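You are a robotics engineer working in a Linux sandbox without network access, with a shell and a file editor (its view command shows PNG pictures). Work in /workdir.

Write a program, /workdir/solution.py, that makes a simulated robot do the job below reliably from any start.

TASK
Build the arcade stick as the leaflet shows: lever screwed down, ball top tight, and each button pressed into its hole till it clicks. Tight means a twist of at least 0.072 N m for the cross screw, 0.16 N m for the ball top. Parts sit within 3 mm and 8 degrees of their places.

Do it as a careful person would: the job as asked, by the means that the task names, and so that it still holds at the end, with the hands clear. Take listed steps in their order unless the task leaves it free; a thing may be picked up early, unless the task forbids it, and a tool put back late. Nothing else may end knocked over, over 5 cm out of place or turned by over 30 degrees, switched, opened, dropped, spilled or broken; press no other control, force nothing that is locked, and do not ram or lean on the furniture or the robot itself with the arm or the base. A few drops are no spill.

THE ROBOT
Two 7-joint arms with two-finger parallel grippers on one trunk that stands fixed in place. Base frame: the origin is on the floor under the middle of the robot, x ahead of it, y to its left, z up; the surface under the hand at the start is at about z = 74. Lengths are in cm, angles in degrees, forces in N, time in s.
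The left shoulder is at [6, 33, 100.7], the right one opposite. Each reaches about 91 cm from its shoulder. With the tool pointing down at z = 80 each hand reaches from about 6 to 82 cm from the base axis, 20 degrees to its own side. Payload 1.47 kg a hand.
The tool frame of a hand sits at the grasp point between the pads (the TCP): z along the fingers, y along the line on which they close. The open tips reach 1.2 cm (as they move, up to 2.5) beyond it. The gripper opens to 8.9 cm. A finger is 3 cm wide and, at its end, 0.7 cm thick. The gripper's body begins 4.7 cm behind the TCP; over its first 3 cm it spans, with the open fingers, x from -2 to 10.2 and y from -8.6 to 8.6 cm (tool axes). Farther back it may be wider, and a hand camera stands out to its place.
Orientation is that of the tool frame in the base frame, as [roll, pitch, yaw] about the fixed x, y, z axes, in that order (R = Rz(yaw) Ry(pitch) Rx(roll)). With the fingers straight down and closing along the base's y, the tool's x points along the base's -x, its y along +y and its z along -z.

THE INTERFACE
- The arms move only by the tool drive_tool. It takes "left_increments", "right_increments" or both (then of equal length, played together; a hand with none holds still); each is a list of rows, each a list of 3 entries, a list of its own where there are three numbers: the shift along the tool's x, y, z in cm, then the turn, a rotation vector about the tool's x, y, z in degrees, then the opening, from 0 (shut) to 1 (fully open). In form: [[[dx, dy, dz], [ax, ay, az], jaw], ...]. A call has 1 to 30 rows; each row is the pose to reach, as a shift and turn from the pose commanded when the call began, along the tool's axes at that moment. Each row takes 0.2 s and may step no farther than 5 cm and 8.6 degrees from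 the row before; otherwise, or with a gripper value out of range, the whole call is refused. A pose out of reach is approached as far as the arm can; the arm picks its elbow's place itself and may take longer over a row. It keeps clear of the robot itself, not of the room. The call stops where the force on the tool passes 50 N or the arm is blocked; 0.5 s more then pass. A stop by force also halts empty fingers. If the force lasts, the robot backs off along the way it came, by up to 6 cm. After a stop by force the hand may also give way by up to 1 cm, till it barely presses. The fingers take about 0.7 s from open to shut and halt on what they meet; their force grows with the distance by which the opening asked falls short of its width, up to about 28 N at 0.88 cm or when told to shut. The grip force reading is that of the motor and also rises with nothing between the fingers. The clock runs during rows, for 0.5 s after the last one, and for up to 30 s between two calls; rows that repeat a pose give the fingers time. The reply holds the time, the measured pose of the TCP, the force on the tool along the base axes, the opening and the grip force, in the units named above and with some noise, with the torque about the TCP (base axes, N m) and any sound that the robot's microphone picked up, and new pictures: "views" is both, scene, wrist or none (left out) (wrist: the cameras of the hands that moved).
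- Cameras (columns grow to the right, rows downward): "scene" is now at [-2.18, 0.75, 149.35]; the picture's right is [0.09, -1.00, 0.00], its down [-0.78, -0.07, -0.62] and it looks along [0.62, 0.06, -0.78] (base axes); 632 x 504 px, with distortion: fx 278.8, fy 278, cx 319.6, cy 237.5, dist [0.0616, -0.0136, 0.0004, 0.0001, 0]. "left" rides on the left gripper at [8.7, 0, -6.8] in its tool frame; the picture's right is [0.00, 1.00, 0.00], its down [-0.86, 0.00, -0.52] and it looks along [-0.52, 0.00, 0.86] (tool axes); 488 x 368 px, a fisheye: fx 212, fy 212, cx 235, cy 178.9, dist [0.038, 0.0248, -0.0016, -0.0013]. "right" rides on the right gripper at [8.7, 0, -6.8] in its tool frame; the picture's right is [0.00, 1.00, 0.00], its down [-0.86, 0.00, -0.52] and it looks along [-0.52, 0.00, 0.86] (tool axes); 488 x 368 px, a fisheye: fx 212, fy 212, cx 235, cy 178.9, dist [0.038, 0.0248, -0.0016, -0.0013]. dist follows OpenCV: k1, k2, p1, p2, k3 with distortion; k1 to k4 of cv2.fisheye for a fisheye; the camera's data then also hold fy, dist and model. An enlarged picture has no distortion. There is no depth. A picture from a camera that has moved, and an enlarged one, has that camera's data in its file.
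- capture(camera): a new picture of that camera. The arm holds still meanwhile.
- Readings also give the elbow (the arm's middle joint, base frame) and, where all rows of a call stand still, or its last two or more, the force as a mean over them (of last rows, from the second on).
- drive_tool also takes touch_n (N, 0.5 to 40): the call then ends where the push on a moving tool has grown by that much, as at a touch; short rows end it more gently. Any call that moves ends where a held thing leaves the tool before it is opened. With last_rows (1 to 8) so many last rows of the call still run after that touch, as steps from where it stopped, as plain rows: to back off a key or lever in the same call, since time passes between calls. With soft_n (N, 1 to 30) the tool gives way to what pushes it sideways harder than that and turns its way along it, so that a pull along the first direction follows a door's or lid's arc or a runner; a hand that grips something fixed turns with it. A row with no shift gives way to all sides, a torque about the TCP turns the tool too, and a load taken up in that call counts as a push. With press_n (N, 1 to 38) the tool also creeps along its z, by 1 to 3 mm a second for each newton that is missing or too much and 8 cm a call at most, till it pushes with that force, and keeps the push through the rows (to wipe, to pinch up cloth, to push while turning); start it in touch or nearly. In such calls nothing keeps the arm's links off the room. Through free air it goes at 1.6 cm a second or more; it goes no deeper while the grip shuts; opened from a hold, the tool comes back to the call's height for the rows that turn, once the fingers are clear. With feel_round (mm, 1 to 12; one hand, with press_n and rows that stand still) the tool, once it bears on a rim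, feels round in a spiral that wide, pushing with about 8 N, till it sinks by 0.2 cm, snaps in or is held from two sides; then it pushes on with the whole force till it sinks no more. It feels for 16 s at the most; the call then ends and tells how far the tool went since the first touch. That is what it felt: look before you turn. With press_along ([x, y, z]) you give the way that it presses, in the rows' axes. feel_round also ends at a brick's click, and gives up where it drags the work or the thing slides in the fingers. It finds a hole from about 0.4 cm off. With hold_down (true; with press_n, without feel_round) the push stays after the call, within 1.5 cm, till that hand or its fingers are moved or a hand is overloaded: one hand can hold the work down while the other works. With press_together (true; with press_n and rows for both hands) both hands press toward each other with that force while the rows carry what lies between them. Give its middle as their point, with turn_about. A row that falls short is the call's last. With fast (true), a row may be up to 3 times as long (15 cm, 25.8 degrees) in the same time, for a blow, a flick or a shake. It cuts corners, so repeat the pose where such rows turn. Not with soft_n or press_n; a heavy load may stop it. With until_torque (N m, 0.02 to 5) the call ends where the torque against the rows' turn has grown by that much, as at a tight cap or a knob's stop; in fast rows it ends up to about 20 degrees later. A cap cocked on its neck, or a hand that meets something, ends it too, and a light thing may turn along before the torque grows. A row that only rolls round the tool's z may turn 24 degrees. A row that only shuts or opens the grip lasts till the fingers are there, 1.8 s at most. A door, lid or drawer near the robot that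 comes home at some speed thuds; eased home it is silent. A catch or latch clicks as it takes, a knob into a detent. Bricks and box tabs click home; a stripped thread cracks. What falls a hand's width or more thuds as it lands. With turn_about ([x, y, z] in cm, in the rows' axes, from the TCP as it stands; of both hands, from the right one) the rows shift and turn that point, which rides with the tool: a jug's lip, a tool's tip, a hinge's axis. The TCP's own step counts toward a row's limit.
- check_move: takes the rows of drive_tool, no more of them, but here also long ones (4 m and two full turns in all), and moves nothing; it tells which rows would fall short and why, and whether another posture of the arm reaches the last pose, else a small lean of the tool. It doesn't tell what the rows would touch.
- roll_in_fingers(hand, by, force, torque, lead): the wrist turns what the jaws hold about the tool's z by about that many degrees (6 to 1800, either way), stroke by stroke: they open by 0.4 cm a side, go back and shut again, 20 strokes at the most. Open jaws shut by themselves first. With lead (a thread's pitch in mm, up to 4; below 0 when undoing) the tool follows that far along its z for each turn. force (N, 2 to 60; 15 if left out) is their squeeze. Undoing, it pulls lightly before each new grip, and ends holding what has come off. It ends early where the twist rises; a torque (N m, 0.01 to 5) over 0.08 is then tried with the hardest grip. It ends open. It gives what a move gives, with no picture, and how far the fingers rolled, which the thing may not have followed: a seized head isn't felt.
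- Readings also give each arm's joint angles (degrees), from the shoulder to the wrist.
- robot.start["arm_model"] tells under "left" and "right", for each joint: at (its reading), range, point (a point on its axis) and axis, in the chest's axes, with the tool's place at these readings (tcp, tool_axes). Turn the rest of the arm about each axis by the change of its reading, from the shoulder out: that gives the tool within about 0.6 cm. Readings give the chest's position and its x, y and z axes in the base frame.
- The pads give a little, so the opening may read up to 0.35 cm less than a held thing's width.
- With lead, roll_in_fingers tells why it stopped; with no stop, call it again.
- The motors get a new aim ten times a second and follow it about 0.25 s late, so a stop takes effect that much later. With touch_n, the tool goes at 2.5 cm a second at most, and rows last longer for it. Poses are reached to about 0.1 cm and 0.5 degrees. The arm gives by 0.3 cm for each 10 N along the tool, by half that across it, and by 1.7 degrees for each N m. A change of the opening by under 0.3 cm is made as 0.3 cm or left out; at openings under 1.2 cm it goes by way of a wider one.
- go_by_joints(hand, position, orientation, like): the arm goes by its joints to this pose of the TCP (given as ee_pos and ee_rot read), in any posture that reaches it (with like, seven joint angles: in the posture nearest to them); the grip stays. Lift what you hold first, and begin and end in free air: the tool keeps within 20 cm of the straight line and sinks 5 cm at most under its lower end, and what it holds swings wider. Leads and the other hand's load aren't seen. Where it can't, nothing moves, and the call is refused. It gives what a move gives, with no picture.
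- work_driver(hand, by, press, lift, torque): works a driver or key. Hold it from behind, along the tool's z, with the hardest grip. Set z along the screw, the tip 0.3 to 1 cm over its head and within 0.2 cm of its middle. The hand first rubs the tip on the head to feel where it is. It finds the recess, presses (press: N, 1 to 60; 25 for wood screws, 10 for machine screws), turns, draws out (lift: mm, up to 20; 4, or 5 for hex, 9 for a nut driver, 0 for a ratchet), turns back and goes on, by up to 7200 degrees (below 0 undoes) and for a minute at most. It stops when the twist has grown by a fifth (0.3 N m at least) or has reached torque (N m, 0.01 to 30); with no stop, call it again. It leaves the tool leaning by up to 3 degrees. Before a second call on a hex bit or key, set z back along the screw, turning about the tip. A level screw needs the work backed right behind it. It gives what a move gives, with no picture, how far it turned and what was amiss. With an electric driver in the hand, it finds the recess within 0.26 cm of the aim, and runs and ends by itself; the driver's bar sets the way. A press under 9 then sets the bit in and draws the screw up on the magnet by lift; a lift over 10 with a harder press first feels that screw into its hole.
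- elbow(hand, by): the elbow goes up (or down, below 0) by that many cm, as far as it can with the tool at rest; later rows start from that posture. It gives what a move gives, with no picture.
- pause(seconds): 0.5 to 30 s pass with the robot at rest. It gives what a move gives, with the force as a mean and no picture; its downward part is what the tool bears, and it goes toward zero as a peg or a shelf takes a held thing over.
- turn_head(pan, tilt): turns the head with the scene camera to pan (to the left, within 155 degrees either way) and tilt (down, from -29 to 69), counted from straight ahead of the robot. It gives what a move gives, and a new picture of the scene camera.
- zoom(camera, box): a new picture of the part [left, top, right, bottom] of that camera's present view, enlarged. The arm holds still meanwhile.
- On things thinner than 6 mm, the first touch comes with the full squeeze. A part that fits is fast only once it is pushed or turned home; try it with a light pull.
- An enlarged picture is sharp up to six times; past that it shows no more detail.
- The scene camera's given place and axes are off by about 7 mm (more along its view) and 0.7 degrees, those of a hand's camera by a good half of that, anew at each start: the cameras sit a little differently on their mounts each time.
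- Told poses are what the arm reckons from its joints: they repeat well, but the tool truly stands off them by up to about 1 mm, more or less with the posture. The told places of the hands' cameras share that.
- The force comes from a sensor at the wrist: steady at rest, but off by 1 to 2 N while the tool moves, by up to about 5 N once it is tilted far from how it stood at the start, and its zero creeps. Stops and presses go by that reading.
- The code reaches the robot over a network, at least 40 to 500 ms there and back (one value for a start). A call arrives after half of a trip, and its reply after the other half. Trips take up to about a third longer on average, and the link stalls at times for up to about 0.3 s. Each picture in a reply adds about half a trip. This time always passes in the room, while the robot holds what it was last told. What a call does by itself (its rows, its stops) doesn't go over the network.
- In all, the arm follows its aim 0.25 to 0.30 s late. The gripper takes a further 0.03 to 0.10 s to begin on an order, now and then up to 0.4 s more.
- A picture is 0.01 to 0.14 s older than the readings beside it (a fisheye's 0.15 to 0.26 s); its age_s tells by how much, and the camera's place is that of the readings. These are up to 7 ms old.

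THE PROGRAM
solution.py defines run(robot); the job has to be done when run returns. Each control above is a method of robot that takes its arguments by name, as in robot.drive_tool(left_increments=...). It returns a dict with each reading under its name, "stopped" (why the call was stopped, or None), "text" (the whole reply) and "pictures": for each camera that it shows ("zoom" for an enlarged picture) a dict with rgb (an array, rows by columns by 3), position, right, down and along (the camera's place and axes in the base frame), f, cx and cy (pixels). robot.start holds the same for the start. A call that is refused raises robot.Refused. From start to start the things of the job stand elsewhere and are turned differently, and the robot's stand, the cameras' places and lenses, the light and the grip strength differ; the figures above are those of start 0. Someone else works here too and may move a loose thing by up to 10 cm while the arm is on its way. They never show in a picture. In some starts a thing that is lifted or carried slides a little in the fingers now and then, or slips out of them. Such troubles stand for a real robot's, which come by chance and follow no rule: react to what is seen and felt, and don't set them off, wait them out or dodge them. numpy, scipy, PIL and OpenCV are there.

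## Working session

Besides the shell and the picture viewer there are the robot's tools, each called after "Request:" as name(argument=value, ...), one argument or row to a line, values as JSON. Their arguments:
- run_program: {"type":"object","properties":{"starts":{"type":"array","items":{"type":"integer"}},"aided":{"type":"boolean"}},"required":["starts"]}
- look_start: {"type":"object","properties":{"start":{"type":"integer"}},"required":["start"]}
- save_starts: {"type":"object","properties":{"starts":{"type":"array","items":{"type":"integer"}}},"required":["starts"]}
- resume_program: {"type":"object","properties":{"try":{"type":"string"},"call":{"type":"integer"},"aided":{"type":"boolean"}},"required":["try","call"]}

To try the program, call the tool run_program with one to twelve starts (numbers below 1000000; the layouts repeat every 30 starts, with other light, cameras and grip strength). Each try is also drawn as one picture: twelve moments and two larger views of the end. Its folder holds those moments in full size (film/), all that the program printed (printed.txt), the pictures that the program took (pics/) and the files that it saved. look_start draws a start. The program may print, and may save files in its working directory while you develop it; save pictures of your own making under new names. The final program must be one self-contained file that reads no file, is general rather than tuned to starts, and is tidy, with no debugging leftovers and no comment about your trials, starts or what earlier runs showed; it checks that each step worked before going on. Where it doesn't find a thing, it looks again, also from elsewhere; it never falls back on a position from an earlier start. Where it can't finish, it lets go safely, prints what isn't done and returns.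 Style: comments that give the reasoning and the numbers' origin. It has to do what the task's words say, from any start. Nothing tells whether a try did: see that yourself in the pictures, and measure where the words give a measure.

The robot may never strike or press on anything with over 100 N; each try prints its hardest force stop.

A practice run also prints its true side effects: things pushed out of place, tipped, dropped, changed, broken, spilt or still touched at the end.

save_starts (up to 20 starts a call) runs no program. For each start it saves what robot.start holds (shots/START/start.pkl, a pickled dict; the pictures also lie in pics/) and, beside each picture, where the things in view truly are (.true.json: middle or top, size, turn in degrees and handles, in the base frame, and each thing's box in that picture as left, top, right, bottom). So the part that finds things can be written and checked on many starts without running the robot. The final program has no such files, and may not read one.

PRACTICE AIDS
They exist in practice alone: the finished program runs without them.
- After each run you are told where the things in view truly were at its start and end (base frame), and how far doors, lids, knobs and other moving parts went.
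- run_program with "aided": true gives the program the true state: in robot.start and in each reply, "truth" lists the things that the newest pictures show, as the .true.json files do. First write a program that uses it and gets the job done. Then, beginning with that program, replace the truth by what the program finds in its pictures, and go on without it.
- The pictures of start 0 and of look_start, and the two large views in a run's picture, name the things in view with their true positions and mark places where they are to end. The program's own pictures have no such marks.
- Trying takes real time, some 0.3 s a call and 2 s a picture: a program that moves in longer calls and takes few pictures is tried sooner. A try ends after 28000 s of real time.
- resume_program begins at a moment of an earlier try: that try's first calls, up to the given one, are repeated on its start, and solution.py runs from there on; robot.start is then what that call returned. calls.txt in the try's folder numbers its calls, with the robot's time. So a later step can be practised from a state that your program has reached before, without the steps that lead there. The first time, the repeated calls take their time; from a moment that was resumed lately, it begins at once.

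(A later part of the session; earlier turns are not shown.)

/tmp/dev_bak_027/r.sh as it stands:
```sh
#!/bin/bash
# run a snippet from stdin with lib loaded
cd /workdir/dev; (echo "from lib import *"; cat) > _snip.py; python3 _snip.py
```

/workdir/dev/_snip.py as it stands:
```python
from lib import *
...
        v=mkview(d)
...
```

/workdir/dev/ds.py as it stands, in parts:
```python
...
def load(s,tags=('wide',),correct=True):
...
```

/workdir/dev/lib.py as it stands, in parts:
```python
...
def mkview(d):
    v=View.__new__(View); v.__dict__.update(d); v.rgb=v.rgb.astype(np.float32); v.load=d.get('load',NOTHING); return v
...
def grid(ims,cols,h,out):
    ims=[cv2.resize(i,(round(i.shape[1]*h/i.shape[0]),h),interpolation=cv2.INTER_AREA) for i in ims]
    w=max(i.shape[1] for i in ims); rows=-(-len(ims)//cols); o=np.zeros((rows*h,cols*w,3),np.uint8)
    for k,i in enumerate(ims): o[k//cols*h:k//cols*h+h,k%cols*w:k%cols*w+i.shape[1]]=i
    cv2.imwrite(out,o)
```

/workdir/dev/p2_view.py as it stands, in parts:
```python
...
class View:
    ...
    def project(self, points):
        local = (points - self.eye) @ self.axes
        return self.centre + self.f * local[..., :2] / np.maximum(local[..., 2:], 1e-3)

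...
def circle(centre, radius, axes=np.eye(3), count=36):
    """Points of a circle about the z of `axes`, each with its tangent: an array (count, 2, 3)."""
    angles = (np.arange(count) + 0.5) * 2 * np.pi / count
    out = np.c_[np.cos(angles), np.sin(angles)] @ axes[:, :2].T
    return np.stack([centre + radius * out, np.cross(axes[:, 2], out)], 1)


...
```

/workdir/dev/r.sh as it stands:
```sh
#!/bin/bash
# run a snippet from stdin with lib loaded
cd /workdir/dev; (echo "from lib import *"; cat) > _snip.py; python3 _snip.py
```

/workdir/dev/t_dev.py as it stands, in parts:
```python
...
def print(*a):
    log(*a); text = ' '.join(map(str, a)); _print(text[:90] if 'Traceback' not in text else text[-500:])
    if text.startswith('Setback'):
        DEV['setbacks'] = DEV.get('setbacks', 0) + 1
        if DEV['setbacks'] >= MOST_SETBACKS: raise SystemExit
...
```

```bash
cd /workdir/dev; rm -f extra.py; grep 'held driver\|lower' ../runs/028_start70/log.txt | cut -c1-190 | head -8; ./r.sh <<'E'
ims=[];bl=[]
for s in (70,75,81):
    out,poses=pickle.load(open(f'/workdir/runs/028_start{s}/data.pkl','rb')); row=[];br=[]
    for tag,d,T in out:
        v=mkview(d)
        if tag=='tip':
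            im=bgr(v); tip=np.array(T['electric cross screwdriver shaft']['pivot']); cv2.circle(im,tuple(v.project(tip).astype(int)),4,(0,0,255),-1); row.append(im)
        if tag=='ball': br.append(bgr(v))
    print(s,len(row),len(br),row[0].shape); z=np.zeros_like(row[0]); ims+=(row+[z]*6)[:6]; bl+=(br+[z]*8)[:8]
grid(ims,6,230,'/tmp/a.jpg'); grid(bl,8,170,'/tmp/b.jpg')
E
```

```text
[148 269s]  held driver #7 q 0.75 hold [-0.03  0.07  0.1 ] z [-0.07 -0.01 -1.  ] err [ 0.29 -0.13 -0.02] tilt 4.0/1 tip [ 1.12 -0.42  0.02] yaw 0.6
[154 277s]   lower touch off [0.04 0.01 6.44] F [ 0.2  0.3 -1.9]
[158 281s]  held driver #9 q 0.67 hold [-0.14  0.02 -0.54] z [-0.06 -0.   -1.  ] err [ 0.16 -0.04  0.65] tilt 0.7/3 tip [ 0.88 -0.28  0.56] yaw -0.2
[164 287s]   lower touch off [-0.04  0.02  7.08] F [ 0.1  0.3 -1.9]
[168 290s]  held driver #11 q 0.66 hold [-0.12  0.   -0.49] z [-0.05 -0.01 -1.  ] err [ 0.13 -0.08  0.53] tilt 0.5/3 tip [ 0.65 -0.29  0.53] yaw 0.7
[174 296s]   lower touch off [0.02 0.04 7.02] F [-0.2  0.1 -2.1]
[178 299s]  held driver #13 q 0.79 hold [-0.08  0.02  0.02] z [-0.01  0.   -1.  ] err [-0.07  0.02  0.06] tilt 2.1/2 tip [ 0.1  -0.    0.07] yaw 0.1
[184 309s]   lower touch off [ 0.06 -0.04  5.54] F [ 1.7 -0.1 -2.2]
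70 5 7 (488, 488, 3)
75 3 8 (488, 488, 3)
81 5 2 (488, 488, 3)
```

```bash
cd /workdir; ls; ls dev; wc -l dev/p?_*.py; ls -la /tmp/a.jpg /tmp/b.jpg
```

```text
__pycache__
dev
pics
runs
shots
solution.py
start0
_f.py
_snip.py
base.py
bfit.py
blob.sh
cal0.pkl
cam.py
dev.sh
ds.py
ed.py
geo1.py
geo2.py
geo3.py
kin.py
lay.py
lib.py
mk.sh
mont.py
ov.py
ov2.py
p1_core.py
p2_view.py
p3_parts.py
p4_find.py
p5_bench.py
p6_handling.py
p7_steps.py
r.sh
sum.py
t1.py
t2.py
t3.py
t4.py
t5.py
t6.py
t_blob.py
t_dev.py
t_truth.py
test_find.py
   426 dev/p1_core.py
   324 dev/p2_view.py
   141 dev/p3_parts.py
   231 dev/p4_find.py
   270 dev/p5_bench.py
   244 dev/p6_handling.py
   347 dev/p7_steps.py
  1983 total
-rw-r--r-- 1 agent agent 133462 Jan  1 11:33 /tmp/a.jpg
-rw-r--r-- 1 agent agent 102310 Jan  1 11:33 /tmp/b.jpg
```

View /tmp/a.jpg

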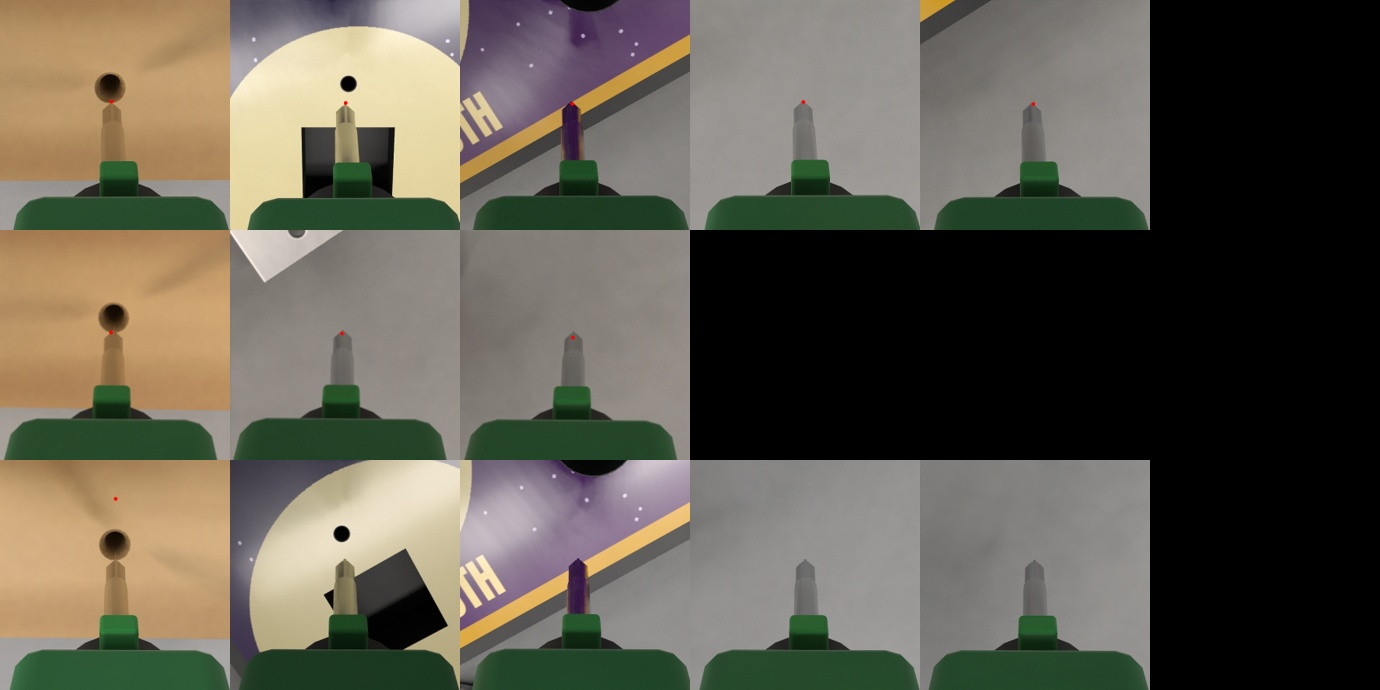

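View /tmp/b.jpg

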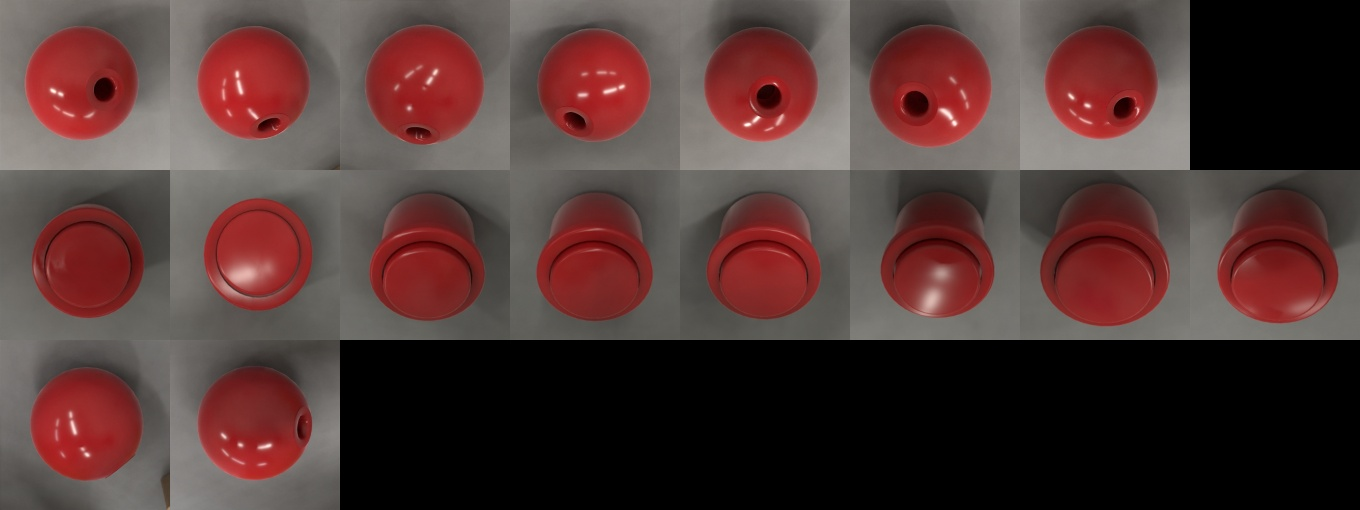

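```bash
cd /workdir/dev; cat p1_core.py
```

```text
"""Builds the arcade stick: lever, two screws, dust washer, ball top, eight buttons.

Lengths are in cm and angles in degrees, in the robot's base frame, unless said otherwise.
"""
import contextlib
import math

import cv2
import numpy as np
from scipy import ndimage, optimize
from scipy.spatial.transform import Rotation

TABLE = 74.0                    # height of the table top, from the robot's description
UP = np.array([0.0, 0.0, 1.0])
LEVEL = np.eye(3)[:2]           # the two level directions
FULL_OPEN = 8.88                # the opening that the gripper reads when told 1


class Failed(Exception):
    """A step did not work out; the text says which and how."""


# ---------------------------------------------------------------- geometry

def turn(vector):
    """Rotation matrix (or matrices) of a rotation vector in degrees."""
    return Rotation.from_rotvec(np.array(vector, float), degrees=True).as_matrix()


def turn_of(matrix):
    """Rotation vector, in degrees, of a rotation matrix (or matrices)."""
    return Rotation.from_matrix(matrix).as_rotvec(degrees=True)


def heading(angle):
    """Level unit vector at this angle from the base's x."""
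    return np.array([math.cos(math.radians(angle)), math.sin(math.radians(angle)), 0.0])


def bearing(vector):
    return math.degrees(math.atan2(vector[1], vector[0]))


def unit(vector):
    return vector / (np.linalg.norm(vector, axis=-1, keepdims=True) + 1e-12)


def level_gap(a, b):
    return math.hypot(a[0] - b[0], a[1] - b[1])


def at_height(point, z):
    return np.array([point[0], point[1], z], float)


def wrap(angle, period=360.0):
    return (angle + period / 2) % period - period / 2


def tool_axes(facing, lean=0.0):
    """Axes of a tool that points down with its camera toward `facing`.

    `lean` swings the fingertips toward `facing`, about the line on which the fingers close, so the
    pads stay upright and can still take an upright round thing.
    """
    return turn(facing * UP) @ np.diag([1.0, -1.0, -1.0]) @ turn([0, lean, 0])


def tip_reach(width):
    """How far the fingertips lie beyond the TCP; measured by touching the table at these openings."""
    return float(np.interp(width, [0, 0.8, 2.2, 3.6, 5.3, 7.0, 8.9], [2.47, 2.52, 2.54, 2.49, 2.25, 1.87, 1.25]))


# ---------------------------------------------------------------- the room, as far as the arms must avoid it

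class Block:
    """An upright prism from the table to `top`: a rectangle with rounded corners (or a circle)."""

    def __init__(self, centre, top, length=0.0, width=0.0, yaw=0.0, radius=0.0):
        self.centre, self.top, self.radius = at_height(centre, 0.0), top, radius
        self.half = np.array([length, width]) / 2
        self.axes = turn(yaw * UP)[:2, :2]

    def level_distance(self, points):
        beyond = np.abs((points[..., :2] - self.centre[:2]) @ self.axes) - self.half
        outside = np.hypot(np.maximum(beyond[..., 0], 0), np.maximum(beyond[..., 1], 0))
        return outside + np.minimum(beyond.max(-1), 0) - self.radius

    def distance(self, points):
        aside, above = self.level_distance(points), points[..., 2] - self.top
        return np.hypot(np.maximum(aside, 0), np.maximum(above, 0)) + np.minimum(np.maximum(aside, above), 0)


class Room(dict):
    """The blocks that stand for each known thing, by the thing's name."""

    def blocks(self, skip=()):
        return [block for name, blocks in self.items() if name not in skip for block in blocks]

    def distance(self, points, skip=()):
        """Distance of each point from the nearest thing that isn't in `skip`."""
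        flat = points.reshape(-1, 3)
        least = np.full(len(flat), 99.0)
        for block in self.blocks(skip):
            near = flat[:, 2] < block.top + 10      # 10 cm exceeds any sphere's radius with its margin
            least[near] = np.minimum(least[near], block.distance(flat[near]))
        return least.reshape(points.shape[:-1])


# ---------------------------------------------------------------- the arm

# Spheres round the links, matched to the arm's outline in head camera pictures: the joint that
# carries the sphere (from 0), its place from the shoulder with all joints at zero (y outward), its
# radius. The radii include 1 cm for what that match may have missed.
ARM_SPHERES = np.array([
    (2, 0, 0, 12, 7), (2, 0, 0, 20, 7), (2, 3, -1, 27, 7), (3, 5.25, -1, 29.3, 7), (3, 5.25, 7, 29.3, 7),
    (3, 0, 8, 34, 6.5), (3, -2.5, 4, 39, 6.5), (3, -2.5, 0, 45, 6), (4, -2.5, 0, 51, 6), (4, -2.5, 5, 57, 5.5),
    (4, -2.5, 5, 63.5, 5.5), (5, -2.5, -1, 63.5, 6), (5, -10.1, 0, 63.5, 6), (5, -10.1, 0, 70, 5.2)])


def hand_spheres(width):
    """Spheres (x, y, z, radius in the tool frame) round a hand whose fingers stand `width` apart."""
    tip = tip_reach(width)
    spheres = [(0, -3, -6.9, 2.4), (0, 0, -6.9, 2.4), (0, 3, -6.9, 2.4),       # body
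               (0, -2, -11, 3.5), (0, 2, -11, 3.5), (0, 0, -15, 4.2),
               (-3.9, 0, -9.4, 1.9), (-3.9, 0, -12, 1.9),                       # counterweight
               (9.2, 0, -7.2, 2.4), (6.3, 0, -10.5, 1.2)]                       # camera and its stalk
    for side in (-1, 1):
        pad = width / 2
        spheres += [(x, side * (pad + 0.35), tip - back, 0.37)
                    for x in (-1.15, -0.4, 0.4, 1.15) for back in (0.37, 1.2)]
        spheres += [(x, side * (pad + 0.5), tip - back, 0.7) for x in (-0.8, 0.8) for back in (2.2, 3.6)]
        spheres += [(0, side * (pad + 0.7), tip - 1.5, 0.6), (0, side * (pad + 0.8), tip - 5.4, 1.5),
                    (0, side * (pad + 2.9), tip - 7.2, 1.5)]                    # rib and knuckles
    return np.array(spheres)


class Arm:
    """Kinematics of one arm, from the model that the robot gives. Works on many postures at once."""

    def __init__(self, model, chest):
        self.low, self.high = np.array(model['range']).T
        axes, shift, points, directions = np.eye(3), np.zeros(3), [], []
        for point, axis, reading in zip(model['point'], model['axis'], model['at']):
            point, axis = np.array(point), unit(np.array(axis))
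            points.append(axes @ point + shift + chest)
            directions.append(axes @ axis)
            back = turn(-reading * axis)
            shift, axes = shift + axes @ (point - back @ point), axes @ back
        self.points, self.directions = np.array(points), np.array(directions)
        self.tcp = axes @ model['tcp'] + shift + chest
        self.tool = Rotation.from_matrix(axes @ np.array(model['tool_axes']).T).as_matrix()
        self.shoulder = self.points[0]
        self.side = np.sign(self.shoulder[1])       # the arms mirror each other
        self.cross = np.array([np.cross(np.eye(3), axis) for axis in self.directions])

    def links(self, joints):
        angles = np.radians(np.atleast_2d(joints))[:, :, None, None]
        steps = np.eye(3) + np.sin(angles) * self.cross + (1 - np.cos(angles)) * (self.cross @ self.cross)
        axes, shifts = np.empty_like(steps), np.empty(steps.shape[:3])
        rotation, shift = np.broadcast_to(np.eye(3), steps[:, 0].shape), 0.0
        for j, point in enumerate(self.points):
            shift = shift + (rotation @ (point - steps[:, j] @ point)[..., None])[..., 0]
            rotation = rotation @ steps[:, j]
            axes[:, j], shifts[:, j] = rotation, shift
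        return axes, shifts

    def solve(self, joints, position, axes, rounds):
        """Least joint motion to these tool poses, which is how the robot itself follows rows.

        Returns the postures and how far each falls short (a radian counts as 20 cm).
        """
        joints = np.array(np.atleast_2d(joints), float)
        for done in range(rounds + 1):
            rotations, shifts = self.links(joints)
            tcp = rotations[:, 6] @ self.tcp + shifts[:, 6]
            now = rotations[:, 6] @ self.tool
            error = np.hstack([position - tcp, 20 * np.radians(turn_of(axes @ now.transpose(0, 2, 1)))])
            if done == rounds:
                return joints, np.linalg.norm(error, axis=1)
            spin = np.einsum('njab,jb->nja', rotations, self.directions)
            pivot = np.einsum('njab,jb->nja', rotations, self.points) + shifts
            jacobian = np.concatenate([np.cross(spin, tcp[:, None] - pivot), 20 * spin], 2)
            pull = np.linalg.solve(jacobian.transpose(0, 2, 1) @ jacobian + 0.5 * np.eye(6), error[..., None])
            step = np.degrees(jacobian @ pull)[..., 0]
            step *= np.minimum(1, 15 / (np.abs(step).max(1, keepdims=True) + 1e-9))
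            joints = np.clip(joints + step, self.low, self.high)

    def polar(self, position, axes, last_joint=0.0):
        """A pose as (azimuth, radius, height, tilt about two level axes, yaw), seen from the shoulder.

        The yaw is the camera's side, from straight outward; it is unwound so as to match the last
        joint, which is at its ends when the camera faces the shoulder.
        """
        azimuth = bearing(position - self.shoulder)
        local = turn(-azimuth * UP) @ axes
        swing = np.cross(-UP, local[:, 2])
        tilt = unit(swing) * math.degrees(math.atan2(np.linalg.norm(swing), -local[2, 2]))
        yaw, expected = bearing((turn(-tilt) @ local)[:, 0]), self.side * last_joint
        return np.array([azimuth, level_gap(position, self.shoulder), position[2], tilt[0], tilt[1],
                         expected + wrap(yaw - expected)])

    def poses(self, polar):
        """Positions and axes of an array of polar poses."""
        flat = polar.reshape(-1, 6)
        round_shoulder = turn(flat[:, :1] * UP)
        position = self.shoulder * [1, 1, 0] + round_shoulder[:, :, 0] * flat[:, 1:2] + flat[:, 2:3] * UP
        axes = round_shoulder @ turn(np.c_[flat[:, 3:5], np.zeros(len(flat))]) @ turn(flat[:, 5:] * UP)
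        shape = polar.shape[:-1]
        return position.reshape(*shape, 3), (axes @ tool_axes(0)).reshape(*shape, 3, 3)

    def upright_postures(self, position, axes):
        """Postures with the elbow up that reach these poses, and how far each falls short."""
        polar = np.array([self.polar(p, a) for p, a in zip(position, axes)])
        seed = np.tile([0.0, 15, 0, 95, 0, 70, 0], (len(polar), 1))
        seed[:, 0], seed[:, 6] = -self.side * polar[:, 0], self.side * polar[:, 5]
        return self.solve(seed, position, axes, 25)

    def strained(self, joints):
        """True where a joint is within 4 degrees of its end, or the arm nearly straight (J4 near 23)."""
        return ((joints < self.low + 4) | (joints > self.high - 4)).any(-1) | (joints[..., 3] < 38)

    def spheres(self, joints, on_tool):
        """Centres and radii of the arm's spheres, followed by those of `on_tool`."""
        rotations, shifts = self.links(joints)
        link = np.r_[ARM_SPHERES[:, 0].astype(int), np.full(len(on_tool), 6)]
        at_zero = np.vstack([self.shoulder + ARM_SPHERES[:, 1:4] * [1, self.side, 1],
                             self.tcp + on_tool[:, :3] @ self.tool.T])
        centres = np.einsum('nsab,sb->nsa', rotations[:, link], at_zero) + shifts[:, link]
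        return centres, np.r_[ARM_SPHERES[:, 4], on_tool[:, 3]]


# ---------------------------------------------------------------- moving a hand

NOTHING = np.zeros((0, 4))
TRAVEL_MARGIN = 1.5     # room kept round the hand on its way; things are mapped to about 0.7 cm


class Hand:
    """One arm with its gripper: plans clear paths and drives them."""

    def __init__(self, robot, name, room):
        self.robot, self.name, self.room = robot, name, room
        self.arm = Arm(robot.start['arm_model'][name], np.array(robot.start['chest position']))
        self.opening = FULL_OPEN    # the opening last asked for
        self.held = None            # the Held part, if any
        self.partner = None         # the other hand; only one works at a time
        self.heard = ''             # the sounds since this was last emptied
        self.read(robot.start)

    def read(self, reply):
        def value(key):
            return np.array(reply[f'{self.name}_{key}'], float)
        self.reply, self.position, self.joints = reply, value('ee_pos'), value('joint angles')
        self.axes = Rotation.from_euler('xyz', value('ee_rot'), degrees=True).as_matrix()
        self.width, self.force = float(value('width')), value('force')
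        self.heard += str(reply.get('heard') or '')
        return reply

    def to_base(self, point):
        return self.position + self.axes @ point

    def to_tool(self, point):
        return (point - self.position) @ self.axes

    # ---- driving

    def rows(self, positions, axes):
        """Rows through these poses. They count from the measured pose, so errors don't add up."""
        jaw = float(np.clip(self.opening / FULL_OPEN, 0, 1))
        return [[self.to_tool(p).tolist(), turn_of(self.axes.T @ a).tolist(), jaw] for p, a in zip(positions, axes)]

    def drive(self, positions, axes, **options):
        """Drives through the poses, 30 rows to a call. Returns why it stopped, or None."""
        for first in range(0, len(positions), 30):
            rows = self.rows(positions[first:first + 30], axes[first:first + 30])
            stopped = self.read(self.robot.drive_tool(**{self.name + '_increments': rows}, **options))['stopped']
            if stopped and self.held and 'left the tool' in stopped:
                name, self.held = self.held.name, None
                raise Failed(f'the {name} has slipped out of the fingers')
            if stopped:
                return stopped
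        return None

    def line(self, position, axes=None, step=2.0, about=np.zeros(3)):
        """Poses on the straight way from here; the tool point `about` goes straight while the tool turns."""
        axes = self.axes if axes is None else axes
        start, end, spin = self.to_base(about), position + axes @ about, turn_of(self.axes.T @ axes)
        count = max(1, math.ceil(np.linalg.norm(end - start) / step), math.ceil(np.linalg.norm(spin) / 7))
        share = np.arange(1, count + 1)[:, None] / count
        turned = self.axes @ turn(share * spin)
        return start + share * (end - start) - turned @ about, turned

    def move(self, position, axes=None, step=2.0, about=np.zeros(3), **options):
        return self.drive(*self.line(position, axes, step, about), **options)

    def lower(self, position, axes, slowly, touch_n):
        """Goes down to a pose, or till it touches. A stop comes 0.25 s late, so the last stretch is slow."""
        heights = np.arange(self.position[2] - position[2] - 0.5, slowly, -0.5)
        heights = np.r_[heights, np.arange(slowly, 0.01, -0.12), 0]
        return self.drive(position + np.outer(heights, UP), [axes] * len(heights), touch_n=touch_n)

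    def shift(self, by, **options):
        return self.move(self.position + by, **options)

    def hold(self, rows=3, **options):
        return self.drive([self.position] * rows, [self.axes] * rows, **options)

    def set_opening(self, width):
        self.opening = width
        self.hold(4)
        return self.width

    # ---- planning

    def clearances(self, joints, width, load, skip=()):
        """For each posture, how near arm, hand and load (spheres) come to the things, and to the table."""
        centres, radii = self.arm.spheres(joints, np.vstack([hand_spheres(width), load]))
        return (self.room.distance(centres, skip) - radii).min(1), (centres[..., 2] - TABLE - radii).min(1)

    def rate(self, positions, axes, width, load=NOTHING, skip=()):
        """Clearance from the things at each pose with the elbow up; minus infinity where the pose can't be had."""
        joints, short = self.arm.upright_postures(positions, axes)
        things, table = self.clearances(joints, width, load, skip)
        return np.where((short < 0.05) & ~self.arm.strained(joints) & (table > 0.3), things, -np.inf)

    def rehearse(self, positions, axes):
        """Postures along several paths (path, pose, ...) from here, and which paths can be followed."""
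        joints, along = np.tile(self.joints, (len(positions), 1)), []
        able = np.ones(len(positions), bool)
        for k in range(positions.shape[1]):
            joints, short = self.arm.solve(joints, positions[:, k], axes[:, k], 2)
            able &= (short < 0.3) & ((joints > self.arm.low + 1) & (joints < self.arm.high - 1)).all(1)
            along.append(joints)
        return np.stack(along, 1), able & ~self.arm.strained(joints)

    def routes(self, goal):
        """Ways to a polar pose: straight, or up, round the shoulder and down, at several heights."""
        here = self.arm.polar(self.position, self.axes, self.joints[6])
        yield np.linspace(here, goal, 6)
        for height in (84, 88, 93, 98, 104, 110):
            if height < max(here[2], goal[2]) - 5:
                continue
            for furthest in (80, 60, 48, 36):
                if furthest < 80 and furthest > max(here[1], goal[1]):
                    continue
                corners = np.array([here, here, here, goal, goal, goal])
                corners[2:4, 2] = np.maximum(corners[2:4, 2], height)
                corners[2:4, 1] = np.minimum(corners[2:4, 1], furthest)
                for end, inner in ((1, 2), (4, 3)):
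                    # Leave and arrive upright for as long as the arm reaches that high.
                    rise = 99 if corners[end, 1] < 62 else 5
                    corners[end, 2] = min(corners[inner, 2], corners[end, 2] + rise)
                yield corners

    @staticmethod
    def sample(corners):
        """Polar poses along the corners, no farther apart than one row may step."""
        poses = []
        for a, b in zip(corners[:-1], corners[1:]):
            change = np.abs(b - a)
            shift = math.hypot(math.radians(change[0]) * max(a[1], b[1]), change[1], change[2])
            spin = abs(b[0] - a[0] + b[5] - a[5]) + math.hypot(change[3], change[4])
            spin += change[0] * math.radians(max(math.hypot(a[3], a[4]), math.hypot(b[3], b[4])))
            count = math.ceil(max(shift / 3.5, spin / 7.5) - 1e-6)
            poses += [a + (b - a) * k / count for k in range(1, count + 1)]
        return np.array(poses or [corners[-1]])

    def plan(self, position, axes):
        """The shortest clear path to a pose, as positions and axes; None if there is none."""
        posture = self.arm.upright_postures(position[None], axes[None])[0][0]
        paths = sorted(map(self.sample, self.routes(self.arm.polar(position, axes, posture[6]))), key=len)
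        longest = len(paths[-1])
        positions, turned = self.arm.poses(np.array([np.pad(p, ((0, longest - len(p)), (0, 0)), 'edge') for p in paths]))
        joints, able = self.rehearse(positions, turned)
        width, load = (self.width, self.held.spheres()) if self.held else (self.opening, NOTHING)
        for k in np.flatnonzero(able):
            count = len(paths[k])
            steps = np.vstack([self.joints, joints[k, :count]])
            halves = np.linspace(0, count, 2 * count + 1)
            postures = np.array([np.interp(halves, range(count + 1), angles) for angles in steps.T]).T
            clear = np.minimum(*self.clearances(postures, width, load))
            # The full margin can't be had right at the ends, which lie close to the work.
            asked = np.minimum.reduce([np.full(len(halves), TRAVEL_MARGIN), clear[0] - 0.3 + 0.2 * halves,
                                       max(clear[-1], 0.2) - 0.1 + 0.2 * (count - halves)])
            if (clear >= asked).all():
                return positions[k, :count], turned[k, :count]
        return None

    def travel(self, position, axes):
        """Goes to a pose by a clear path, if need be by way of the rest pose. False if there is no way."""
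        if not self.partner.rest():
            raise Failed(f'the {self.partner.name} hand cannot get out of the way')
        path = self.plan(position, axes)
        if path is None and self.rest():
            path = self.plan(position, axes)
        if path is None:
            return False
        stopped = self.drive(*path)
        if stopped:
            raise Failed(f'the {self.name} hand did not get through: {stopped}')
        return True

    def go(self, position, axes):
        if not self.travel(position, axes):
            raise Failed(f'the {self.name} hand finds no clear way')

    def rest(self):
        """Goes high up beside the table's middle, out of the other arm's and the head camera's way.

        Rows let the elbow wander, so there it is set upright again.
        """
        position = self.arm.shoulder + 26 * heading(32 * self.arm.side)
        position[2] = 108
        axes = tool_axes(32 * self.arm.side)
        if np.linalg.norm(position - self.position) > 2:
            path = self.plan(position, axes)
            if path is None or self.drive(*path):
                return False
        like = self.arm.upright_postures(position[None], axes[None])[0][0]
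        if np.abs(like - self.joints).max() > 12:
            with contextlib.suppress(self.robot.Refused):
                self.read(self.robot.go_by_joints(
                    hand=self.name, position=position.tolist(), like=like.tolist(),
                    orientation=Rotation.from_matrix(axes).as_euler('xyz', degrees=True).tolist()))
        return True
```

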